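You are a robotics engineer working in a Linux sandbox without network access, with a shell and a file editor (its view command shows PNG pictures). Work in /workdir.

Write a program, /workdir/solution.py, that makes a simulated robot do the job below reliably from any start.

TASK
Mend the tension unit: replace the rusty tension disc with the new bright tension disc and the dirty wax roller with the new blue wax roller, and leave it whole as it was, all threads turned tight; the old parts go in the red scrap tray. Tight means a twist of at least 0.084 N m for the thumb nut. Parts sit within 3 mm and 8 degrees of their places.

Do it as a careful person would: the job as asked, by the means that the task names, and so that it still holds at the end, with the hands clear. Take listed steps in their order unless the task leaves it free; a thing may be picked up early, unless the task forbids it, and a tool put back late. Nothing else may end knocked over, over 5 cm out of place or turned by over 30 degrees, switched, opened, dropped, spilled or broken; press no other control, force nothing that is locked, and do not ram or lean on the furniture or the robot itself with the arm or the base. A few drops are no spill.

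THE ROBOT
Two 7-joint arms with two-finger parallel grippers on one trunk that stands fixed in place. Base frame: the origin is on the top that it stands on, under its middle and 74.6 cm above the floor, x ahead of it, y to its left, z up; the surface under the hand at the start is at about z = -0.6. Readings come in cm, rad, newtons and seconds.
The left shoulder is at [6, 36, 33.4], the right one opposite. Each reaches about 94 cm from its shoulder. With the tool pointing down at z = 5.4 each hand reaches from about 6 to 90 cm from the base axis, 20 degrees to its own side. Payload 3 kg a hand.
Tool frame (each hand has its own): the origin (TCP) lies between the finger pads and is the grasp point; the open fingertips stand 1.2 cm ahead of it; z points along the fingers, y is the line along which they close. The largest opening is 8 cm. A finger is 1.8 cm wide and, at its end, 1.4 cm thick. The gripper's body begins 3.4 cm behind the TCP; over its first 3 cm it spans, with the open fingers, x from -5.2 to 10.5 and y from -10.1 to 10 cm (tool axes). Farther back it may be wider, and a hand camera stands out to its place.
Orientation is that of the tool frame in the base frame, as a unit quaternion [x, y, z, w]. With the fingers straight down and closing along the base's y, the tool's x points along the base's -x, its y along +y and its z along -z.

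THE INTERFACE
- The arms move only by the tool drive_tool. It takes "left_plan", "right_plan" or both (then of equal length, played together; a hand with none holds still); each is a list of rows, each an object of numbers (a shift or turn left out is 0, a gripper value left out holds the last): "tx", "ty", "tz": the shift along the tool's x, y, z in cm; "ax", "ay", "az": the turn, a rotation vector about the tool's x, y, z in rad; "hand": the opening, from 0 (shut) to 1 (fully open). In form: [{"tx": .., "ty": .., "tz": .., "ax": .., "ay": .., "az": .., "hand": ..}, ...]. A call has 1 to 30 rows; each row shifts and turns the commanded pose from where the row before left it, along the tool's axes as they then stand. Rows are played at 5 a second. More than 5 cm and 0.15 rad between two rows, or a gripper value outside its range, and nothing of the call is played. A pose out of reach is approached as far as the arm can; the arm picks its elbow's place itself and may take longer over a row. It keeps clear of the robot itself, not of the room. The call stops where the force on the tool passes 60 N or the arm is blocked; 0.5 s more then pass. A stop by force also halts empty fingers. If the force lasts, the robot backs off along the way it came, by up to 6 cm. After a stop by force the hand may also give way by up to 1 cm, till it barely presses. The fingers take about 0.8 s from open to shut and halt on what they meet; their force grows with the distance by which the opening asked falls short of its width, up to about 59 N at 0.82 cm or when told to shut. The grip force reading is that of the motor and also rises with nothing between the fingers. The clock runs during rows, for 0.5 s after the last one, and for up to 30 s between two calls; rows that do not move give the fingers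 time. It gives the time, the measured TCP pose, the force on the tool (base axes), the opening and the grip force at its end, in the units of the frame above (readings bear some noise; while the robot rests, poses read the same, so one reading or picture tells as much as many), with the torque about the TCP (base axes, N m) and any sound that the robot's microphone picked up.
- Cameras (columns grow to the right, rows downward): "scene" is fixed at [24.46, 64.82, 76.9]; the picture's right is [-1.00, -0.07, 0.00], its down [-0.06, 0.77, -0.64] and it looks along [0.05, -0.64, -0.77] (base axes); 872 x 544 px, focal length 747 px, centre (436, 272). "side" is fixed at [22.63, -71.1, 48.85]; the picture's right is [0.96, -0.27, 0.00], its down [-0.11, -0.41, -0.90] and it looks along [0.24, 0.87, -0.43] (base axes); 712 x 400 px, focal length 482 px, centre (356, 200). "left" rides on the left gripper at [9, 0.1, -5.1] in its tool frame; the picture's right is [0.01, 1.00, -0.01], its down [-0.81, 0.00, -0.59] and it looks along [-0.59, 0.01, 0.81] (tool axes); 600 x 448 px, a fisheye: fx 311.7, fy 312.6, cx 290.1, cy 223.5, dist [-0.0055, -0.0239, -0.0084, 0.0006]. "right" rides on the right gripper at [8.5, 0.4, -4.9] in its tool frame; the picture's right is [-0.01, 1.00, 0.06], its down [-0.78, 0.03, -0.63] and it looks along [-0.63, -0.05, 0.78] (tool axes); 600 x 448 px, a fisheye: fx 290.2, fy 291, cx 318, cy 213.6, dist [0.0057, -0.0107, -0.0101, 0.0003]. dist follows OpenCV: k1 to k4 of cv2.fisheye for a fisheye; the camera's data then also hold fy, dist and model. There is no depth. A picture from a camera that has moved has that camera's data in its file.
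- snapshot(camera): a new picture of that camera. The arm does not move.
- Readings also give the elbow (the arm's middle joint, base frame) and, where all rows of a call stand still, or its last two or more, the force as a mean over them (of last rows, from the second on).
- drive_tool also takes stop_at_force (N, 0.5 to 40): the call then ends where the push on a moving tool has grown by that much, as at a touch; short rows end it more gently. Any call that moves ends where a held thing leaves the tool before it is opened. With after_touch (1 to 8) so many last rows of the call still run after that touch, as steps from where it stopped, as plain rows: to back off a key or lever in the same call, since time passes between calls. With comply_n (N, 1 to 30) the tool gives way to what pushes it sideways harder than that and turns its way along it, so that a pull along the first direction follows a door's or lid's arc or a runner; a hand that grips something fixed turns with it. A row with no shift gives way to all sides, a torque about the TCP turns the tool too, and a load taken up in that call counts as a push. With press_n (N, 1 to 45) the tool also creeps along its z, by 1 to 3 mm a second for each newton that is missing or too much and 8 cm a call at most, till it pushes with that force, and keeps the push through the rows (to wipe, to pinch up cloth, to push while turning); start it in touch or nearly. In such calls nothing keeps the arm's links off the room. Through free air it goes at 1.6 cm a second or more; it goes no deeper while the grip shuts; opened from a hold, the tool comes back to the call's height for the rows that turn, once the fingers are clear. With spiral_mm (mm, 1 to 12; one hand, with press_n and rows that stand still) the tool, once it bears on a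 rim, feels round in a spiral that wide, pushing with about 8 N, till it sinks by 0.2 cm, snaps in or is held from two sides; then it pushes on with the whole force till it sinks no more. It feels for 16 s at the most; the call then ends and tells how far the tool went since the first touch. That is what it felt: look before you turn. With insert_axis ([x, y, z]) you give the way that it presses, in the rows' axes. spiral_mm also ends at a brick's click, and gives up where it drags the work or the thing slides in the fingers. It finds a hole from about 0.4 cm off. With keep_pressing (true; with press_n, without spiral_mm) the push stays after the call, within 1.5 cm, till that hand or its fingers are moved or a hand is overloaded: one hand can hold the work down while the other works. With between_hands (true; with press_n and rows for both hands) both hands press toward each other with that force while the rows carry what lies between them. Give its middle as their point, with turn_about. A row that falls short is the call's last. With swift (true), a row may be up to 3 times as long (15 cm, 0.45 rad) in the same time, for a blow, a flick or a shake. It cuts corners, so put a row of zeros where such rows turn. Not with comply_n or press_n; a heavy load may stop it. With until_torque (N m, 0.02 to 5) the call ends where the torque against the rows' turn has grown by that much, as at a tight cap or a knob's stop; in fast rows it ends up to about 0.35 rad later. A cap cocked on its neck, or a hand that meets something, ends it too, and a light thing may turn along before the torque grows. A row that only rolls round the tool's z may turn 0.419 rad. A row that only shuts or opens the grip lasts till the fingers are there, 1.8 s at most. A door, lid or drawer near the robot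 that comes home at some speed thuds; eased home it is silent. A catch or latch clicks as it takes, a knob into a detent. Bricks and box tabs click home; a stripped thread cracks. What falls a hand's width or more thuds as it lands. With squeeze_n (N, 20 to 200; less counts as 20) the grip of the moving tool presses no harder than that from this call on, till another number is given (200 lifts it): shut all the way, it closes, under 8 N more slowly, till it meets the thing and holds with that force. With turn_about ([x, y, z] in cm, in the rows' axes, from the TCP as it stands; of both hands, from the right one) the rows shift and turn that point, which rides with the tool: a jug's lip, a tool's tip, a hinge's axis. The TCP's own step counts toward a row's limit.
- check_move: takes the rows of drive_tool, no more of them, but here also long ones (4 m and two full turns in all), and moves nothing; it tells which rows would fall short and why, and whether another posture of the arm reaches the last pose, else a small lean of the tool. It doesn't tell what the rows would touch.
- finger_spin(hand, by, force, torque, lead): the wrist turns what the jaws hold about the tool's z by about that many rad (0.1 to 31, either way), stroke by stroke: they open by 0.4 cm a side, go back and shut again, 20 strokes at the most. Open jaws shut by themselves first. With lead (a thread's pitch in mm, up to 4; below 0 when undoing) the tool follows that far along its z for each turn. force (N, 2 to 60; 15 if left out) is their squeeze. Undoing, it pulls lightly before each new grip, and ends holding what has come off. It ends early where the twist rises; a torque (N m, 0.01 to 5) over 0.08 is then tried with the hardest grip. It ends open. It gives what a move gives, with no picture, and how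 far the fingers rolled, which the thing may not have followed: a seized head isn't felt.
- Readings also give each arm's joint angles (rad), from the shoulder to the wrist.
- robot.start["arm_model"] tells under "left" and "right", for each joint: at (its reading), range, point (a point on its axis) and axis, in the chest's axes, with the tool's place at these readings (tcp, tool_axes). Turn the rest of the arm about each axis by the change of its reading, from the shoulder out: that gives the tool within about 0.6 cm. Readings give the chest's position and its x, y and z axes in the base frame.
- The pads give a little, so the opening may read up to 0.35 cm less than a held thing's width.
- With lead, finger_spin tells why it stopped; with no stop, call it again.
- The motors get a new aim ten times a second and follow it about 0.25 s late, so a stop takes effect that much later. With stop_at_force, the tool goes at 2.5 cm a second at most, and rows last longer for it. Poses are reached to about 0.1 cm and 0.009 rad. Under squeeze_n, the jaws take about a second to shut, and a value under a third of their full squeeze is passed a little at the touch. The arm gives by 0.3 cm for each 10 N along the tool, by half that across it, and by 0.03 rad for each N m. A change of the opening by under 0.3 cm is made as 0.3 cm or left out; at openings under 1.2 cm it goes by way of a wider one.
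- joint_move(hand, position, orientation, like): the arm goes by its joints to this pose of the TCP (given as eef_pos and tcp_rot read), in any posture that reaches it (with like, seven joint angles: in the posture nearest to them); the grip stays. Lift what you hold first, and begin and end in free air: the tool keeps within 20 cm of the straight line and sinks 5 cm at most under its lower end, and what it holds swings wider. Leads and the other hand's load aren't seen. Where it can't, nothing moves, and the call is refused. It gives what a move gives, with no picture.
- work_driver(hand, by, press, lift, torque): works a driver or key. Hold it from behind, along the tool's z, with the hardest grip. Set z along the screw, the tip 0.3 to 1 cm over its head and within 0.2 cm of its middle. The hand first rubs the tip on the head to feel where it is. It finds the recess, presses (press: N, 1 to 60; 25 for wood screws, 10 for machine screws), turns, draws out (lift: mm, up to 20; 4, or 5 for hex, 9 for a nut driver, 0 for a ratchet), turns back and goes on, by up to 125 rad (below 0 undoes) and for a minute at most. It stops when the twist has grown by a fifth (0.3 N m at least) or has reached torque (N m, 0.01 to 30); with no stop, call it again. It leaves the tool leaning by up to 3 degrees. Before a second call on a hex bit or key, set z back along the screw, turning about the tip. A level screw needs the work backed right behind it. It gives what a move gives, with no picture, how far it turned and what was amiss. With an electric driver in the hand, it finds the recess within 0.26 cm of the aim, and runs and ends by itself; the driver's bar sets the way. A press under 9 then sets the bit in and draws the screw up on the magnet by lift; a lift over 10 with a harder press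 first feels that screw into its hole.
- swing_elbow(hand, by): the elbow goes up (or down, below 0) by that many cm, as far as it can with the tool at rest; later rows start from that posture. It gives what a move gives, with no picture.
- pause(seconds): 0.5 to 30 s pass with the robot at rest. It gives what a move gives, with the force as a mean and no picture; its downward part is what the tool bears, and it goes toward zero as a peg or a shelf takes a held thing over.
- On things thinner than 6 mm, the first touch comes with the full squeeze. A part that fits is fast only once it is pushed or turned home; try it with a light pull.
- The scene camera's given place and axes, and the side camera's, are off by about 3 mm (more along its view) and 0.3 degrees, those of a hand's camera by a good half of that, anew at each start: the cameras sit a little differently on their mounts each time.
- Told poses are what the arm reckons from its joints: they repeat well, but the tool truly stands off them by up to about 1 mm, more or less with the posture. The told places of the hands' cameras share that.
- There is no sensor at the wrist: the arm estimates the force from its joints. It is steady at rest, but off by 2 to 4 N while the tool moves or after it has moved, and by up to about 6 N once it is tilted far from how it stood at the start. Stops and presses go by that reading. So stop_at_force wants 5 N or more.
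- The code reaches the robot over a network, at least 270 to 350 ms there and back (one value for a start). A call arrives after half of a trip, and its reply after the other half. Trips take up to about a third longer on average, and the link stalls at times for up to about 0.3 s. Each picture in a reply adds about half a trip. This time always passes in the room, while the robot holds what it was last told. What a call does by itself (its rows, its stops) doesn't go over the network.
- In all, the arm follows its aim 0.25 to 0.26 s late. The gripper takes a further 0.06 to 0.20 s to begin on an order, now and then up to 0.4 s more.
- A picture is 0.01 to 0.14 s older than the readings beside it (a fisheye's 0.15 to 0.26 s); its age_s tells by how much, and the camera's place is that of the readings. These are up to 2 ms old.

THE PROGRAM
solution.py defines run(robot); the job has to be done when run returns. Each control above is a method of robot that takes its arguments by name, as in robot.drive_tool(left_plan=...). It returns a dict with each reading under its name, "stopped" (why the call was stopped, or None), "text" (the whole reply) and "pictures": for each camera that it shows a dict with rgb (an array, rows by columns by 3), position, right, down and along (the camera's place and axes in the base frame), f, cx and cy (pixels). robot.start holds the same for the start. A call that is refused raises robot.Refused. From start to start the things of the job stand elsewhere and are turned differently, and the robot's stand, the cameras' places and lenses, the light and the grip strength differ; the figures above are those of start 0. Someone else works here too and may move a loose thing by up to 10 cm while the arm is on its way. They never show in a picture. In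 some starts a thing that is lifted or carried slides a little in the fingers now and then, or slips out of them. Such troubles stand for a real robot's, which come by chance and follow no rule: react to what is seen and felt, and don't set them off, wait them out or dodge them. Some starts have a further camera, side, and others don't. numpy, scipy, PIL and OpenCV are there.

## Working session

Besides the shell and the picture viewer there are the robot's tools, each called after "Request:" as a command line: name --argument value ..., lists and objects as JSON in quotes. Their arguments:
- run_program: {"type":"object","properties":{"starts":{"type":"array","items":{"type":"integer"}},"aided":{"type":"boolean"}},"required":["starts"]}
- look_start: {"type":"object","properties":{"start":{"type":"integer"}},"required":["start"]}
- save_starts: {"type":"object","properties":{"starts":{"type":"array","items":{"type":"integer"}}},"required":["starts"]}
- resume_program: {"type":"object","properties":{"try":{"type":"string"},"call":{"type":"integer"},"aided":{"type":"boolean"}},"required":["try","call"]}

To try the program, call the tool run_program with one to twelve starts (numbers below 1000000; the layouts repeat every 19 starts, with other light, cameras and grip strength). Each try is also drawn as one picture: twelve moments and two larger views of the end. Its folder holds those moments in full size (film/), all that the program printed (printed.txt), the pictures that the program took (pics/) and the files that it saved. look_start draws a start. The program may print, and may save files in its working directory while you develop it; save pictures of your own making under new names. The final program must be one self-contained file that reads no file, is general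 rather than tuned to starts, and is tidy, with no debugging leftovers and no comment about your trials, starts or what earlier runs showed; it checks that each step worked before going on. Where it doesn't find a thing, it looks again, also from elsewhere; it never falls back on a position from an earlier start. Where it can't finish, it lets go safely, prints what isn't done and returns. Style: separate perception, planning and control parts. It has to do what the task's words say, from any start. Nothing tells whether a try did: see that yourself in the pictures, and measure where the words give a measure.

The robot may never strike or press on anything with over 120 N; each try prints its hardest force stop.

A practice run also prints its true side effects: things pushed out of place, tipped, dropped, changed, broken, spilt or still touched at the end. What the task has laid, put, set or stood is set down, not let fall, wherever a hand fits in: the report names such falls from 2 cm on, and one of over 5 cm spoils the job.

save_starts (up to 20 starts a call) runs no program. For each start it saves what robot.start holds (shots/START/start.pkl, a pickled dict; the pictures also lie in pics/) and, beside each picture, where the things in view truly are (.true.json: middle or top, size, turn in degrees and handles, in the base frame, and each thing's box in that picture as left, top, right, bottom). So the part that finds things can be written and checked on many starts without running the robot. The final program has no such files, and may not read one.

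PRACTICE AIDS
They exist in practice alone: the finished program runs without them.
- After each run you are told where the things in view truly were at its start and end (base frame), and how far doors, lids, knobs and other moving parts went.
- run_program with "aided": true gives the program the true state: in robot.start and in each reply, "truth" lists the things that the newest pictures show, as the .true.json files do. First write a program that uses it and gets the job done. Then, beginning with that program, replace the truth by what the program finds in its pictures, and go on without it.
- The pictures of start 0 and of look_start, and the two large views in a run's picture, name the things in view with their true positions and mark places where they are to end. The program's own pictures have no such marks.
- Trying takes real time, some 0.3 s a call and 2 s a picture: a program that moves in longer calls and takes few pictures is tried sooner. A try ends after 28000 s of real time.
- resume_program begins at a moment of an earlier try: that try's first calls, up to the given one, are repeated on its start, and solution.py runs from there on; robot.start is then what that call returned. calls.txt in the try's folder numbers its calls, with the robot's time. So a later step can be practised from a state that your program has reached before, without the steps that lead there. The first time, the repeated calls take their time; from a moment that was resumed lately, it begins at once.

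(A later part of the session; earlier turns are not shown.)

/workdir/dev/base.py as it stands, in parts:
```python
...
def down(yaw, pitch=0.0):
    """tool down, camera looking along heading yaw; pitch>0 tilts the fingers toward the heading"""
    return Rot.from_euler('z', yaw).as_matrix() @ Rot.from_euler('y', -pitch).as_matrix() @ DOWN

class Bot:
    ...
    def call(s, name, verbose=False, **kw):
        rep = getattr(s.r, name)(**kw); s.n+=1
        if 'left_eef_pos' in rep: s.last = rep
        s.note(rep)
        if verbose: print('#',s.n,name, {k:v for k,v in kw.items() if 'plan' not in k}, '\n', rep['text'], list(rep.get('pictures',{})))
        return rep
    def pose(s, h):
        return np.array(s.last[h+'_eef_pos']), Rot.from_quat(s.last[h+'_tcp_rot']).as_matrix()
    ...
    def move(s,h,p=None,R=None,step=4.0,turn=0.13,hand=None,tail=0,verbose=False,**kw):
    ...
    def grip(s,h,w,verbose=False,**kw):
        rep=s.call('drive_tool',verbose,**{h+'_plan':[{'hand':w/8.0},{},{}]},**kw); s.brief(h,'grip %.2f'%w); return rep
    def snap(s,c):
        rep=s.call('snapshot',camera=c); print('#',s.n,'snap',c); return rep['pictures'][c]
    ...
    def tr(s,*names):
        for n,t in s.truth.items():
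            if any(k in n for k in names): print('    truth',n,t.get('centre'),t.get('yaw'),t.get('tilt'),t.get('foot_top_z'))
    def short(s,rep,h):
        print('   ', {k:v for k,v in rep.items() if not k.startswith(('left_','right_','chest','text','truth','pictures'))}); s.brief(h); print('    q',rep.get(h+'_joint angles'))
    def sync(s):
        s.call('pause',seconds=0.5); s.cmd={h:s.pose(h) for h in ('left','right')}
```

View /workdir/v/a.png

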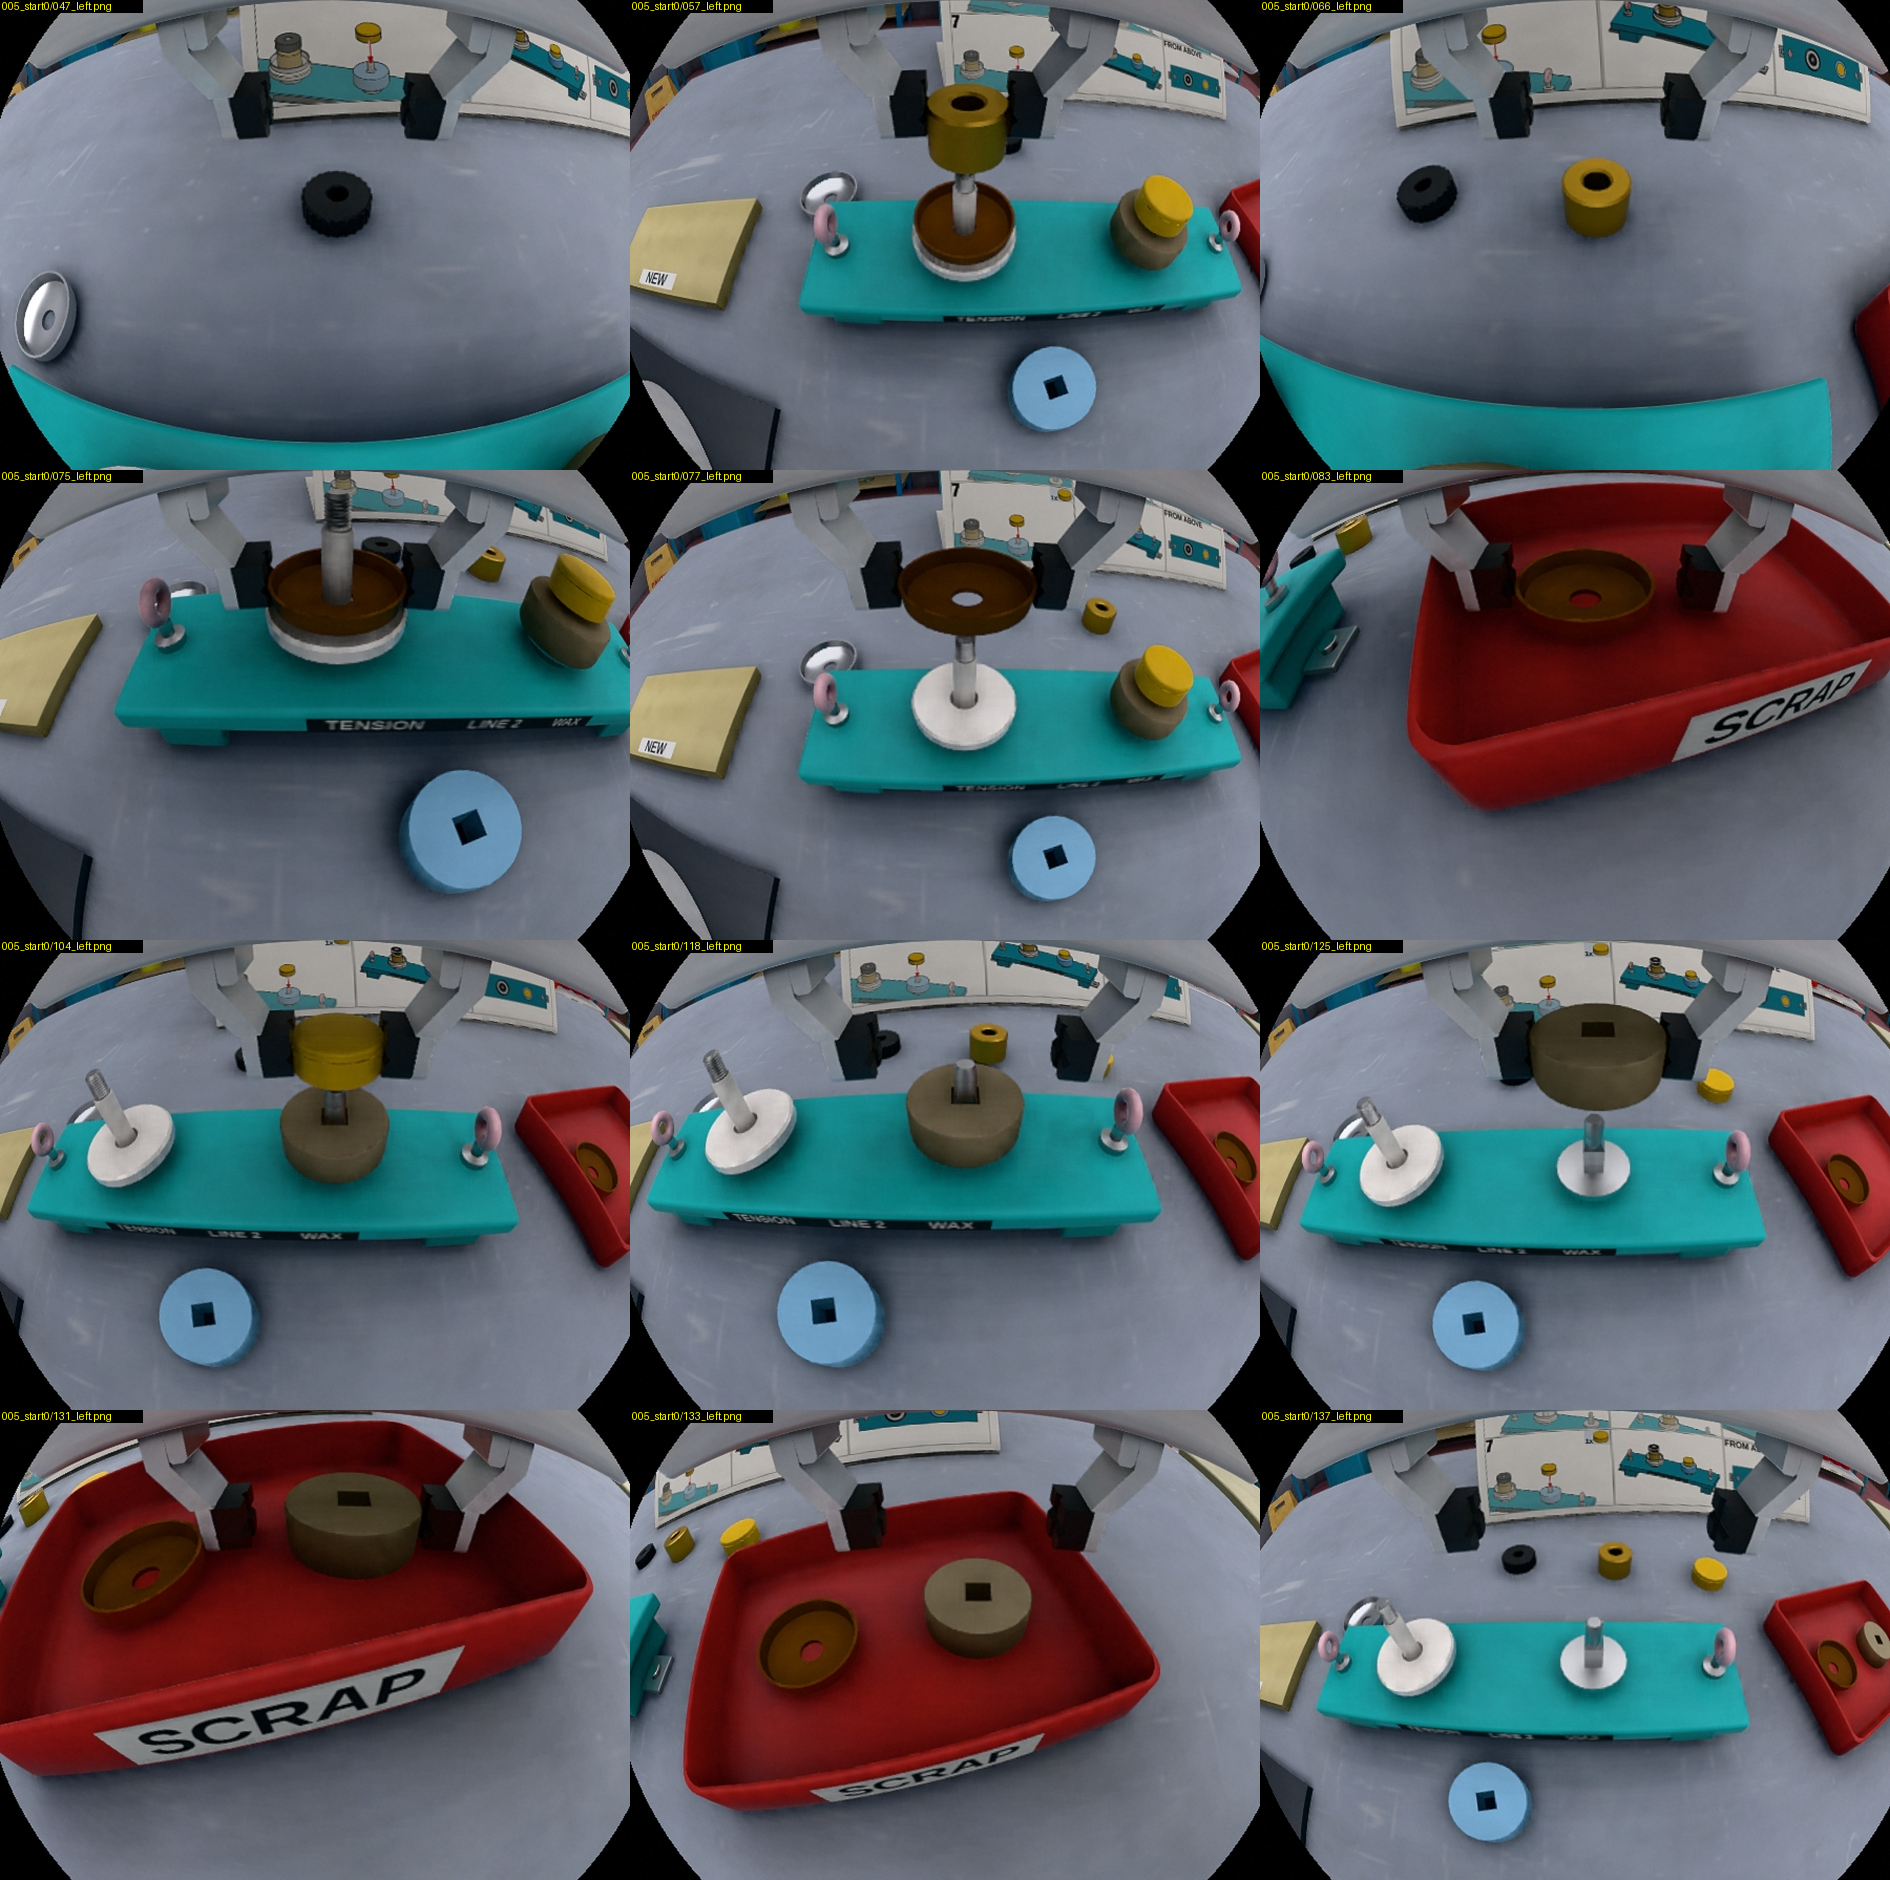

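View /workdir/v/b.png

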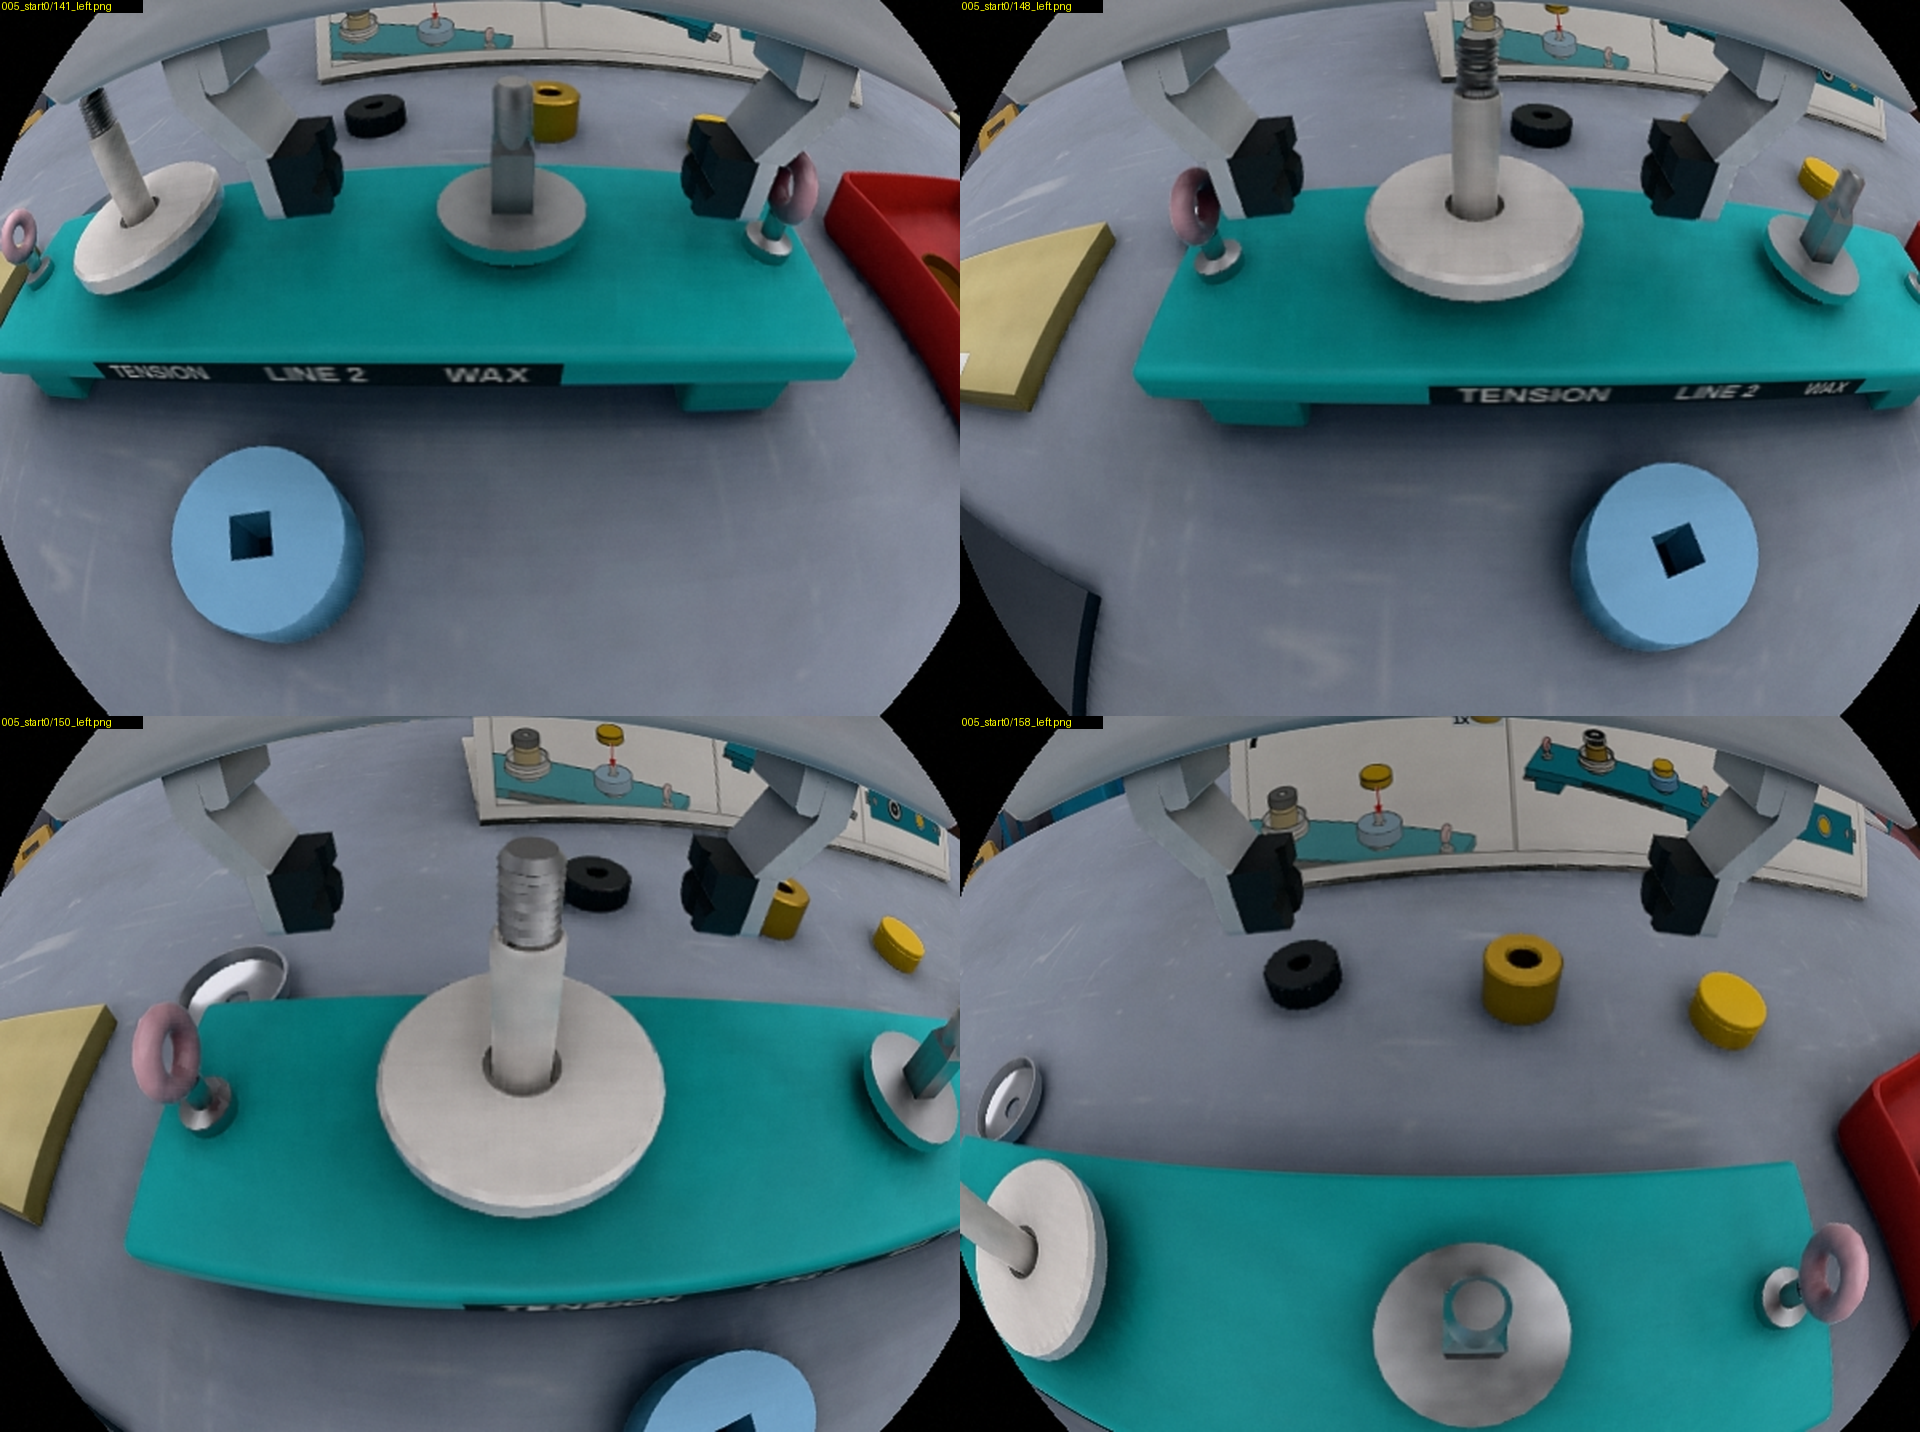

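```bash
cd /workdir && tail -2 runs/005_start0/calls.txt; cat > dev/show.sh <<'EOF'
R=${1:-$(ls -d /workdir/runs/* | tail -1)}; cat $R/printed.txt | grep -v -e snap -e '^    q' | sed "s/ stop None {}//; s/, \"left joints allow.*//" | cut -c1-${2:-220}
EOF
cat dev/base.py > solution.py; cat >> solution.py <<'EOF'
def run(robot):
    b=Bot(robot); b.sync(); T=b.truth; h='left'
    nut=np.array([25.22,17.18,0]); cap=np.array([26.2,7.6,0]); Z=np.array([0,0,1.]); D=down(0.1)
    def get(xy,z,w,R=D):
        p=np.array([*xy,0.]); b.move(h,p+Z*12,R,hand=w/8); b.move(h,p+Z*(z+3),R); b.snap(h)
        b.sync(); b.move(h,p+Z*z,R,step=0.5,stop_at_force=6); b.snap(h); b.grip(h,0,squeeze_n=25); b.snap(h); b.move(h,p+Z*11,R); b.snap(h)
    def fit(p,z0,z1,w):
        b.move(h,p+Z*11,D); b.move(h,p+Z*z0,D); b.sync(); b.move(h,p+Z*z0,D); b.snap(h)
        b.short(b.move(h,p+Z*(z1-0.3),D,step=0.2,stop_at_force=6),h); b.snap(h)
        if w: b.grip(h,w); b.snap(h); b.move(h,p+Z*12,D); b.snap(h)
    get([30.7,27.4],0.8,6); fit(nut,9.9,5.7,5.4); b.tr('bright')
    get([38,7],1.6,4.5); fit(nut,10.7,6.7,3.6); b.tr('weight')
    get([19,12.2],0.85,6,down(np.radians(20))); fit(cap,8.5,5.05,5.2); b.tr('blue')
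    get([38,-1],0.7,4.5); fit(cap,8.3,6.8,0); b.tr('cap')
    b.short(b.call('drive_tool',left_plan=[{}]*8,press_n=10),h); b.snap(h); b.tr('cap'); b.sync()
    b.grip(h,3.9); b.move(h,cap+Z*12,D); b.snap(h); b.tr('cap')
    get([38.1,15],0.65,4.5); fit(nut,9.9,8.9,0); b.tr('nut')
    b.short(b.call('drive_tool',left_plan=[{}]*8,press_n=6),h); b.snap(h); b.tr('nut')
EOF
```

```text
140 406.2 s snapshot
141 407.6 s drive_tool
```

Request:
resume_program --try "005_start0" --call 141 --aided true

```text
start 0: the program ran to its end; ended at 546 s after 106 calls; force stops 0; side effects: tu nut is still touched; picture: runs/006_start0/film.png
truly, at the start (base frame, cm): bed disc middle [25.2, 17.2, 4.0], turned -84.0 degrees; bright tension disc middle [30.7, 27.4, -0.1], turned 121.0 degrees; tension weight middle [25.2, 17.2, 5.5], turned -84.0 degrees; blue wax roller middle [19.0, 12.2, 0.2], turned -160.0 degrees; thumb nut middle [25.2, 17.2, 7.6], turned -84.0 degrees; retaining cap middle [26.2, 7.6, 6.2], turned -84.0 degrees; rusty tension disc middle [25.2, 17.2, 4.8], turned -84.0 degrees; dirty wax roller middle [26.2, 7.6, 4.4], turned -84.0 degrees; scrap top [30.8, -14.3, -0.2], turned -67.0 degrees; leaflet middle [57.1, 2.9, 12.0], turned -78.0 degrees
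truly, at the end (base frame, cm): bed disc middle [25.2, 17.2, 4.0], turned -84.0 degrees; bright tension disc middle [25.2, 17.2, 4.8], turned 121.0 degrees; tension weight middle [25.3, 17.2, 5.5], turned -84.0 degrees; blue wax roller middle [26.2, 7.6, 4.4], turned -174.0 degrees; thumb nut middle [25.2, 17.2, 8.3], turned 78.0 degrees; retaining cap middle [26.2, 7.6, 6.3], turned -85.0 degrees; rusty tension disc middle [29.5, -11.0, 0.3], turned -84.0 degrees; dirty wax roller middle [32.0, -17.4, 0.5], turned -84.0 degrees; scrap top [30.8, -14.3, -0.2], turned -68.0 degrees; red scrap tray middle [30.8, -14.3, 0.8], turned -68.0 degrees; leaflet middle [57.1, 2.9, 12.0], turned -78.0 degrees
 14.99, 0.71] q [-0.049, 0.999, -0.003, 0.0] F [0.3, -0.4, 1.5] T [0.07, -0.04, 0.19] w 4.53 g 0.1 stop None {}
# 93 snap left
# 94 grip 0.00 t 531.8 p [38.08, 14.96, 0.71] q [-0.049, 0.999, -0.003, 0.0] F [0.9, -0.6, 1.5] T [0.05, 0.02, 0.16] w 2.65 g 22.3 stop None {}
# 95 snap left
# 96 move->[38.1 15.  11. ] t 533.7 p [38.03, 14.96, 11.03] q [-0.049, 0.999, -0.003, 0.0] F [-0.3, -0.8, -0.6] T [0.07, -0.14, 0.05] w 2.65 g 22.0 stop None {}
# 97 snap left
# 98 move->[25.22 17.18 11.  ] t 535.9 p [25.27, 17.19, 11.09] q [-0.05, 0.999, -0.003, 0.0] F [-0.4, -0.3, -1.2] T [0.17, -0.09, -0.01] w 2.65 g 21.8 stop None {}
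# 99 move->[25.22 17.18  9.9 ] t 536.9 p [25.26, 17.19, 9.94] q [-0.049, 0.999, -0.003, 0.0] F [1.7, -0.7, -0.3] T [0.06, 0.04, 0.1] w 2.65 g 22.1 stop None {}
# 101 move->[25.22 17.18  9.9 ] t 539.3 p [25.15, 17.16, 9.96] q [-0.049, 0.999, 0.003, 0.0] F [1.4, -1.4, 0.2] T [0.25, 0.1, 0.01] w 2.65 g 21.9 stop None {}
# 102 snap left
# 103 move->[25.22 17.18  8.6 ] t 542.0 p [25.14, 17.21, 9.12] q [-0.048, 0.999, 0.002, 0.0] F [-1.2, 0.0, 2.3] T [0.05, -0.18, 0.14] w 2.65 g 21.2 stop stopped in row 6 (left hand): the force on the tool changed by as much as was asked; the commanded pose now lies on the row's line, as far along as the tool got {}
    {'stopped': "stopped in row 6 (left hand): the force on the tool changed by as much as was asked; the commanded pose now lies on the row's line, as far along as the tool got", 'time_s': 542.0, "left joints allow a turn about the tool's z of": [3.665, -2.094], 'stopped in row 6 (left hand)': "the force on the tool changed by as much as was asked; the commanded pose now lies on the row's line, as far along as the tool got"}
# 103  t 542.0 p [25.14, 17.21, 9.12] q [-0.048, 0.999, 0.002, 0.0] F [-1.2, 0.0, 2.3] T [0.05, -0.18, 0.14] w 2.65 g 21.2 stop stopped in row 6 (left hand): the force on the tool changed by as much as was asked; the commanded pose now lies on the row's line, as far along as the tool got {}
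    q [-0.284, -0.534, 1.471, 3.012, 1.255, 0.56, 0.063]
# 104 snap left
    truth thumb nut [25.2, 17.2, 8.3] 78.0 0 [7.8, 8.9]
    {'stopped': None, 'time_s': 545.0, "left joints allow a turn about the tool's z of": [3.665, -2.094]}
# 105  t 545.0 p [25.14, 17.2, 9.12] q [-0.047, 0.999, 0.002, 0.0] F [-3.1, 3.9, 6.9] T [0.02, -0.18, 0.03] w 2.65 g 21.7 stop None {}
    q [-0.284, -0.532, 1.471, 3.012, 1.255, 0.559, 0.059]
# 106 snap left
    truth thumb nut [25.2, 17.2, 8.3] 78.0 0 [7.7, 8.9]
```

```bash
cd /workdir; bash dev/show.sh | sed 's/ T \[[^]]*\]//; s/ q \[[^]]*\]//' | grep -e stop -e truth -e grip -e '  t '
```

```text
# 8 grip 0.00 t 419.0 p [30.72, 27.4, 0.78] F [0.0, 0.7, -0.1] w 4.33 g 22.6
# 17 move->[25.22 17.18  5.4 ] t 432.6 p [25.3, 17.17, 5.67] F [0.1, 0.7, -1.0] w 4.33 g 23.2 stop stopped in row 23 (left hand): the force on the tool changed by as muc
    {'stopped': "stopped in row 23 (left hand): the force on the tool changed by as much as was asked; the commanded pose now lies on the row's line, as far along as the tool got", 'time_s': 432.6
# 17  t 432.6 p [25.3, 17.17, 5.67] F [0.1, 0.7, -1.0] w 4.33 g 23.2 stop stopped in row 23 (left hand): the force on the tool changed by as much as was asked; the comma
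# 19 grip 5.40 t 434.9 p [25.29, 17.17, 5.67] F [0.0, 0.8, -1.1] w 5.42 g 0.0
    truth bright tension disc [25.2, 17.1, 4.8] 121.0 0 [4.3, 5.3]
# 29 grip 0.00 t 448.4 p [37.96, 6.97, 1.59] F [-1.4, -0.5, -0.2] w 2.65 g 22.5
# 38 move->[25.22 17.18  6.4 ] t 462.0 p [25.18, 17.19, 6.65] F [0.1, 0.7, -0.3] w 2.65 g 22.3 stop stopped in row 22 (left hand): the force on the tool changed by as 
    {'stopped': "stopped in row 22 (left hand): the force on the tool changed by as much as was asked; the commanded pose now lies on the row's line, as far along as the tool got", 'time_s': 462.0
# 38  t 462.0 p [25.18, 17.19, 6.65] F [0.1, 0.7, -0.3] w 2.65 g 22.3 stop stopped in row 22 (left hand): the force on the tool changed by as much as was asked; the co
# 40 grip 3.60 t 464.2 p [25.18, 17.19, 6.65] F [0.4, 0.8, -0.7] w 3.65 g 0.1
    truth tension weight [25.3, 17.2, 5.5] -84.0 0 [4.5, 6.5]
# 50 grip 0.00 t 476.4 p [19.02, 12.21, 0.83] F [-0.7, 0.1, -0.4] w 4.15 g 21.2
# 59 move->[26.2   7.6   4.75] t 488.9 p [26.17, 7.6, 5.04] F [0.0, -0.6, 1.7] w 4.15 g 21.1 stop stopped in row 19 (left hand): the force on the tool changed by as m
    {'stopped': "stopped in row 19 (left hand): the force on the tool changed by as much as was asked; the commanded pose now lies on the row's line, as far along as the tool got", 'time_s': 488.9
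# 59  t 488.9 p [26.17, 7.6, 5.04] F [0.0, -0.6, 1.7] w 4.15 g 21.1 stop stopped in row 19 (left hand): the force on the tool changed by as much as was asked; the com
# 61 grip 5.20 t 491.1 p [26.17, 7.6, 5.04] F [-0.1, -0.4, 1.4] w 5.25 g 0.1
    truth blue wax roller [26.2, 7.6, 4.4] -174.0 0 [3.6, 5.2]
# 71 grip 0.00 t 503.3 p [38.0, -1.04, 0.69] F [1.1, 0.8, -0.5] w 2.83 g 22.8
# 80 move->[26.2  7.6  6.5] t 513.0 p [26.27, 7.66, 7.75] F [-0.4, 0.6, 1.1] w 2.83 g 22.7 stop stopped in row 5 (left hand): the force on the tool changed by as much 
    {'stopped': "stopped in row 5 (left hand): the force on the tool changed by as much as was asked; the commanded pose now lies on the row's line, as far along as the tool got", 'time_s': 513.0
# 80  t 513.0 p [26.27, 7.66, 7.75] F [-0.4, 0.6, 1.1] w 2.83 g 22.7 stop stopped in row 5 (left hand): the force on the tool changed by as much as was asked; the comm
    truth retaining cap [26.3, 7.6, 7.1] -84.0 0 [6.4, 7.8]
    {'stopped': None, 'time_s': 516.0
# 82  t 516.0 p [26.21, 7.63, 6.92] F [-2.7, 2.6, 8.7] w 2.83 g 22.8
    truth retaining cap [26.2, 7.6, 6.3] -84.0 0 [5.6, 7.0]
# 85 grip 3.90 t 519.9 p [26.2, 7.63, 6.93] F [0.2, 0.1, 1.7] w 3.92 g 0.0
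    truth retaining cap [26.2, 7.6, 6.3] -85.0 0 [5.6, 7.0]
# 94 grip 0.00 t 531.8 p [38.08, 14.96, 0.71] F [0.9, -0.6, 1.5] w 2.65 g 22.3
# 103 move->[25.22 17.18  8.6 ] t 542.0 p [25.14, 17.21, 9.12] F [-1.2, 0.0, 2.3] w 2.65 g 21.2 stop stopped in row 6 (left hand): the force on the tool changed by as m
    {'stopped': "stopped in row 6 (left hand): the force on the tool changed by as much as was asked; the commanded pose now lies on the row's line, as far along as the tool got", 'time_s': 542.0
# 103  t 542.0 p [25.14, 17.21, 9.12] F [-1.2, 0.0, 2.3] w 2.65 g 21.2 stop stopped in row 6 (left hand): the force on the tool changed by as much as was asked; the com
    truth thumb nut [25.2, 17.2, 8.3] 78.0 0 [7.8, 8.9]
    {'stopped': None, 'time_s': 545.0
# 105  t 545.0 p [25.14, 17.2, 9.12] F [-3.1, 3.9, 6.9] w 2.65 g 21.7
    truth thumb nut [25.2, 17.2, 8.3] 78.0 0 [7.7, 8.9]
```

```bash
cd /workdir && tail -1 runs/006_start0/calls.txt; cat dev/base.py > solution.py; cat >> solution.py <<'EOF'
def run(robot):
    b=Bot(robot); b.sync(); T=b.truth; h='left'
    nut=np.array([25.22,17.18,0]); cap=np.array([26.2,7.6,0]); Z=np.array([0,0,1.]); D=down(0.1)
    for k in range(6):
        rep=b.call('finger_spin',hand=h,by=6.28 if k==0 else 12.56,force=15,lead=1.2,torque=0.12); b.short(rep,h)
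        b.snap(h); b.tr('nut')
        if rep['stopped']: print(rep['text']); break
    rep=b.call('finger_spin',True,hand=h,by=1.5,force=15,lead=1.2,torque=0.12); b.short(rep,h); b.snap(h); b.tr('nut')
    b.sync(); b.move(h,b.cmd[h][0]+Z*4); b.move(h,cap+Z*12,D,hand=0.55); b.snap(h)
    b.move(h,cap+Z*6.8,D); b.grip(h,0,squeeze_n=60); b.snap(h); b.tr('cap')
    for f in (10,20,30,40):
        rep=b.call('drive_tool',left_plan=[{}]*5,press_n=f); b.short(rep,h); b.snap(h); b.tr('cap')
    b.sync()
    for k in range(5):
        b.short(b.call('drive_tool',left_plan=[{'tz':-0.1},{},{}]),h); b.snap(h); b.tr('cap')
EOF
```

```text
247 545.4 s snapshot
```

Request:
resume_program --try "006_start0" --call 247 --aided true

```text
start 0: the program ran to its end; ended at 724 s after 33 calls; force stops 0; side effects: tu cap is still touched; picture: runs/007_start0/film.png
truly, at the start (base frame, cm): bed disc middle [25.2, 17.2, 4.0], turned -84.0 degrees; bright tension disc middle [30.7, 27.4, -0.1], turned 121.0 degrees; tension weight middle [25.2, 17.2, 5.5], turned -84.0 degrees; blue wax roller middle [19.0, 12.2, 0.2], turned -160.0 degrees; thumb nut middle [25.2, 17.2, 7.6], turned -84.0 degrees; retaining cap middle [26.2, 7.6, 6.2], turned -84.0 degrees; rusty tension disc middle [25.2, 17.2, 4.8], turned -84.0 degrees; dirty wax roller middle [26.2, 7.6, 4.4], turned -84.0 degrees; scrap top [30.8, -14.3, -0.2], turned -67.0 degrees; leaflet middle [57.1, 2.9, 12.0], turned -78.0 degrees
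truly, at the end (base frame, cm): bed disc middle [25.2, 17.2, 4.0], turned -84.0 degrees; bright tension disc middle [25.2, 17.2, 4.8], turned 121.0 degrees; tension weight middle [25.3, 17.2, 5.5], turned -84.0 degrees; blue wax roller middle [26.2, 7.6, 4.4], turned -174.0 degrees; thumb nut middle [25.2, 17.2, 8.2], turned -85.0 degrees; retaining cap middle [26.2, 7.6, 6.2], turned -82.0 degrees; rusty tension disc middle [29.5, -11.0, 0.3], turned -84.0 degrees; dirty wax roller middle [32.0, -17.4, 0.5], turned -84.0 degrees; scrap top [30.8, -14.3, -0.2], turned -68.0 degrees; red scrap tray middle [30.8, -14.3, 0.8], turned -68.0 degrees; leaflet middle [57.1, 2.9, 12.0], turned -78.0 degrees
 710.4 p [26.08, 9.64, 8.03] q [-0.389, 0.921, -0.004, 0.003] F [3.9, -0.7, 28.2] T [-0.15, 0.02, 0.12] w 0.0 g 39.8 stop None {}
    q [2.206, -1.41, -1.726, 2.798, -1.672, 1.365, -3.623]
# 20 snap left
    truth retaining cap [26.2, 7.6, 6.2] -82.0 0 [5.5, 6.9]
    {'stopped': None, 'time_s': 712.7, "left joints allow a turn about the tool's z of": [0.0, -5.585]}
# 21  t 712.7 p [26.08, 9.64, 8.02] q [-0.389, 0.921, -0.005, 0.001] F [3.7, 2.3, 39.9] T [-0.2, 0.05, 0.11] w 0.0 g 40.0 stop None {}
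    q [2.203, -1.41, -1.728, 2.798, -1.674, 1.36, -3.625]
# 22 snap left
    truth retaining cap [26.2, 7.6, 6.2] -82.0 0 [5.5, 6.9]
    {'stopped': None, 'time_s': 716.1, "left joints allow a turn about the tool's z of": [0.0, -5.585]}
# 24  t 716.1 p [26.13, 9.63, 8.01] q [-0.39, 0.921, -0.008, 0.001] F [4.2, -1.2, 38.0] T [-0.32, -0.02, 0.18] w 0.0 g 40.3 stop None {}
    q [2.201, -1.4, -1.73, 2.8, -1.674, 1.344, -3.625]
# 25 snap left
    truth retaining cap [26.2, 7.6, 6.2] -82.0 0 [5.5, 6.9]
    {'stopped': None, 'time_s': 718.0, "left joints allow a turn about the tool's z of": [0.0, -5.585]}
# 26  t 718.0 p [26.13, 9.63, 8.02] q [-0.39, 0.921, -0.008, 0.001] F [4.3, -1.6, 35.7] T [-0.31, -0.03, 0.18] w 0.0 g 40.2 stop None {}
    q [2.201, -1.4, -1.73, 2.8, -1.674, 1.346, -3.625]
# 27 snap left
    truth retaining cap [26.2, 7.6, 6.2] -82.0 0 [5.5, 6.9]
    {'stopped': None, 'time_s': 720.0, "left joints allow a turn about the tool's z of": [0.0, -5.585]}
# 28  t 720.0 p [26.12, 9.63, 8.02] q [-0.39, 0.921, -0.007, 0.001] F [4.4, -2.3, 32.8] T [-0.3, -0.05, 0.18] w 0.0 g 39.6 stop None {}
    q [2.203, -1.398, -1.728, 2.8, -1.672, 1.346, -3.623]
# 29 snap left
    truth retaining cap [26.2, 7.6, 6.2] -82.0 0 [5.5, 6.9]
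    {'stopped': None, 'time_s': 721.9, "left joints allow a turn about the tool's z of": [0.0, -5.585]}
# 30  t 721.9 p [26.12, 9.63, 8.02] q [-0.39, 0.921, -0.007, 0.001] F [4.5, -3.0, 29.8] T [-0.28, -0.05, 0.19] w 0.0 g 40.2 stop None {}
    q [2.203, -1.398, -1.728, 2.8, -1.672, 1.346, -3.623]
# 31 snap left
    truth retaining cap [26.2, 7.6, 6.2] -82.0 0 [5.5, 6.9]
    {'stopped': None, 'time_s': 723.8, "left joints allow a turn about the tool's z of": [0.0, -5.585]}
# 32  t 723.8 p [26.12, 9.63, 8.03] q [-0.39, 0.921, -0.007, 0.002] F [4.5, -3.7, 26.9] T [-0.26, -0.05, 0.18] w 0.0 g 40.3 stop None {}
    q [2.204, -1.398, -1.728, 2.798, -1.67, 1.347, -3.623]
# 33 snap left
    truth retaining cap [26.2, 7.6, 6.2] -82.0 0 [5.5, 6.9]
```

```bash
cd /workdir; bash dev/show.sh "" 300 | grep -v -e '^right' -e '^chest'
```

```text
    {'stopped': None, 'time_s': 606.8, 'fingers rolled': 6.283, 'strokes': 9}
# 2  t 606.8 p [25.21, 17.2, 8.88] q [0.978, 0.21, -0.009, -0.003] F [0.0, -0.5, -0.1] T [0.07, -0.04, 0.03] w 4.17 g 0.1
    truth thumb nut [25.2, 17.2, 8.2] 74.0 0 [7.6, 8.8]
    {'stopped': 'the arm has no room for the strokes', 'time_s': 661.1, 'fingers rolled': 1.274, 'strokes': 8}
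# 4  t 661.1 p [25.28, 17.14, 8.81] q [0.949, -0.314, -0.008, -0.004] F [-1.3, 4.1, 0.1] T [-0.09, 0.0, 0.01] w 2.7 g 17.7 stop the arm has no room for the strokes {}
    truth thumb nut [25.2, 17.2, 8.2] 0.0 0 [7.6, 8.8]
time_s: 661.1
left_eef_pos: [25.28, 17.14, 8.81]
left_tcp_rot: [0.949, -0.314, -0.008, -0.004]
left_wrist_force: [-1.3, 4.1, 0.1]
left_ft_torque: [-0.09, 0.0, 0.01]
left_gripper_width: 2.7
left_grasp_force: 17.7
left_joint angles: [-0.211, -0.314, 1.311, 3.033, 0.995, 0.37, -3.66]
left_elbow: [0.11, 26.59, 64.11]
fingers rolled: 1.274
strokes: 8
stopped: the arm has no room for the strokes
# 6 finger_spin {'hand': 'left', 'by': 1.5, 'force': 15, 'lead': 1.2, 'torque': 0.12} 
 time_s: 691.4
left_eef_pos: [25.21, 17.2, 8.74]
left_tcp_rot: [1.0, 0.017, -0.009, -0.007]
left_wrist_force: [1.0, 0.4, -0.4]
left_mean force: [0.84, 0.32, -0.38]
left_ft_torque: [-0.07, 0.01, 0.07]
left_gripper_width: 4.2
left_grasp_force: 0.1
left_joint angles: [-0.223, -0.321, 1.326, 3.032, 1.004, 0.382, -2.993]
left_elbow: [-0.11, 26.41, 64.0]
fingers rolled: 1.501
strokes: 3 []
    {'stopped': None, 'time_s': 691.4, 'fingers rolled': 1.501, 'strokes': 3}
# 6  t 691.4 p [25.21, 17.2, 8.74] q [1.0, 0.017, -0.009, -0.007] F [1.0, 0.4, -0.4] T [-0.07, 0.01, 0.07] w 4.2 g 0.1
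    truth thumb nut [25.2, 17.2, 8.2] -85.0 0 [7.6, 8.7]
# 9 move->[25.22 17.2  12.74] t 694.6 p [25.2, 17.23, 12.71] q [1.0, 0.018, -0.008, -0.007] F [0.1, -0.8, 0.7] T [0.02, -0.06, 0.01] w 4.2 g 0.1
# 10 move->[26.2  7.6 12. ] t 699.5 p [26.0, 9.74, 12.18] q [-0.388, 0.922, 0.004, 0.002] F [0.9, 0.6, 0.5] T [-0.04, 0.03, 0.07] w 4.5 g 0.1
# 12 move->[26.2  7.6  6.8] t 701.3 p [26.11, 9.79, 7.92] q [-0.389, 0.921, -0.008, 0.003] F [0.2, 3.5, 27.4] T [-0.49, -0.4, 0.09] w 4.5 g 0.0
# 13 grip 0.00 t 703.2 p [26.22, 9.51, 8.05] q [-0.391, 0.92, -0.007, 0.002] F [7.5, -7.3, 28.1] T [-0.3, 0.1, 0.31] w 0.0 g 40.3
    truth retaining cap [26.2, 7.6, 6.2] -83.0 0 [5.5, 6.9]
    {'stopped': None, 'time_s': 705.7
# 15  t 705.7 p [26.09, 9.62, 8.07] q [-0.39, 0.921, -0.002, 0.004] F [4.8, -6.0, 9.9] T [-0.06, -0.05, 0.12] w 0.0 g 40.1
    truth retaining cap [26.2, 7.6, 6.2] -82.0 0 [5.5, 6.9]
    {'stopped': None, 'time_s': 708.1
# 17  t 708.1 p [26.08, 9.63, 8.04] q [-0.39, 0.921, -0.003, 0.003] F [3.9, -3.0, 19.3] T [-0.1, -0.01, 0.12] w 0.0 g 40.3
    truth retaining cap [26.2, 7.6, 6.2] -82.0 0 [5.5, 6.9]
    {'stopped': None, 'time_s': 710.4
# 19  t 710.4 p [26.08, 9.64, 8.03] q [-0.389, 0.921, -0.004, 0.003] F [3.9, -0.7, 28.2] T [-0.15, 0.02, 0.12] w 0.0 g 39.8
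    truth retaining cap [26.2, 7.6, 6.2] -82.0 0 [5.5, 6.9]
    {'stopped': None, 'time_s': 712.7
# 21  t 712.7 p [26.08, 9.64, 8.02] q [-0.389, 0.921, -0.005, 0.001] F [3.7, 2.3, 39.9] T [-0.2, 0.05, 0.11] w 0.0 g 40.0
    truth retaining cap [26.2, 7.6, 6.2] -82.0 0 [5.5, 6.9]
    {'stopped': None, 'time_s': 716.1
# 24  t 716.1 p [26.13, 9.63, 8.01] q [-0.39, 0.921, -0.008, 0.001] F [4.2, -1.2, 38.0] T [-0.32, -0.02, 0.18] w 0.0 g 40.3
    truth retaining cap [26.2, 7.6, 6.2] -82.0 0 [5.5, 6.9]
    {'stopped': None, 'time_s': 718.0
# 26  t 718.0 p [26.13, 9.63, 8.02] q [-0.39, 0.921, -0.008, 0.001] F [4.3, -1.6, 35.7] T [-0.31, -0.03, 0.18] w 0.0 g 40.2
    truth retaining cap [26.2, 7.6, 6.2] -82.0 0 [5.5, 6.9]
    {'stopped': None, 'time_s': 720.0
# 28  t 720.0 p [26.12, 9.63, 8.02] q [-0.39, 0.921, -0.007, 0.001] F [4.4, -2.3, 32.8] T [-0.3, -0.05, 0.18] w 0.0 g 39.6
    truth retaining cap [26.2, 7.6, 6.2] -82.0 0 [5.5, 6.9]
    {'stopped': None, 'time_s': 721.9
# 30  t 721.9 p [26.12, 9.63, 8.02] q [-0.39, 0.921, -0.007, 0.001] F [4.5, -3.0, 29.8] T [-0.28, -0.05, 0.19] w 0.0 g 40.2
    truth retaining cap [26.2, 7.6, 6.2] -82.0 0 [5.5, 6.9]
    {'stopped': None, 'time_s': 723.8
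# 32  t 723.8 p [26.12, 9.63, 8.03] q [-0.39, 0.921, -0.007, 0.002] F [4.5, -3.7, 26.9] T [-0.26, -0.05, 0.18] w 0.0 g 40.3
    truth retaining cap [26.2, 7.6, 6.2] -82.0 0 [5.5, 6.9]
```

```bash
cd /workdir && cat dev/base.py > solution.py; cat >> solution.py <<'EOF'
def run(robot):
    b=Bot(robot); T=b.truth; h='right'
    nut=np.array([25.22,17.18,0]); cap=np.array([26.2,7.6,0]); Z=np.array([0,0,1.]); D=down(0.3)
    def yaw(): 
        R=b.pose(h)[1]; return np.degrees(np.arctan2(-R[1,0],-R[0,0]))
    def rd(tag):
        rep=b.last; b.snap(h); print(tag,'yaw %.1f'%yaw(),'j7',rep[h+'_joint angles'][6],'T',rep[h+'_ft_torque'],'F',rep[h+'_wrist_force'],'nut',T['thumb nut']['yaw'],T['thumb nut']['centre'],rep['stopped'],[ (k,v) for k,v in rep.items() if not k.startswith(('left','right','chest','text','truth','pictures','stopped'))])
    b.move('left',[35,50,33],down(0))
    b.move(h,[35,5,31],D); b.move(h,nut+Z*12,D,hand=0.55); b.sync(); b.move(h,nut+Z*8.0,D,step=1); rd('free')
    for i in range(3): b.call('drive_tool',right_plan=[{'az':-0.04},{},{}]); rd('free-')
    for i in range(3): b.call('drive_tool',right_plan=[{'az':0.04},{},{}]); rd('free+')
    b.grip(h,0,squeeze_n=30); rd('grip')
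    for i in range(10): b.call('drive_tool',right_plan=[{'az':-0.03},{},{}]); rd('undo')
    b.call('drive_tool',right_plan=[{'az':-0.2}]*6); rd('undo')
    b.grip(h,3.8); b.call('drive_tool',right_plan=[{'az':0.3}]*5); rd('back')
    b.call('finger_spin',hand=h,by=4,force=15,lead=1.2,torque=0.12); rd('spin')
    b.call('finger_spin',hand=h,by=1,force=15,lead=1.2,torque=0.12); rd('spin')
    b.call('finger_spin',hand=h,by=1,force=15,lead=1.2,torque=0.2); rd('spin')
    b.grip(h,0,squeeze_n=200); rd('grip')
    for i in range(25): b.call('drive_tool',right_plan=[{'az':0.03},{},{}]); rd('do')
EOF
```

```text
(no output)
```

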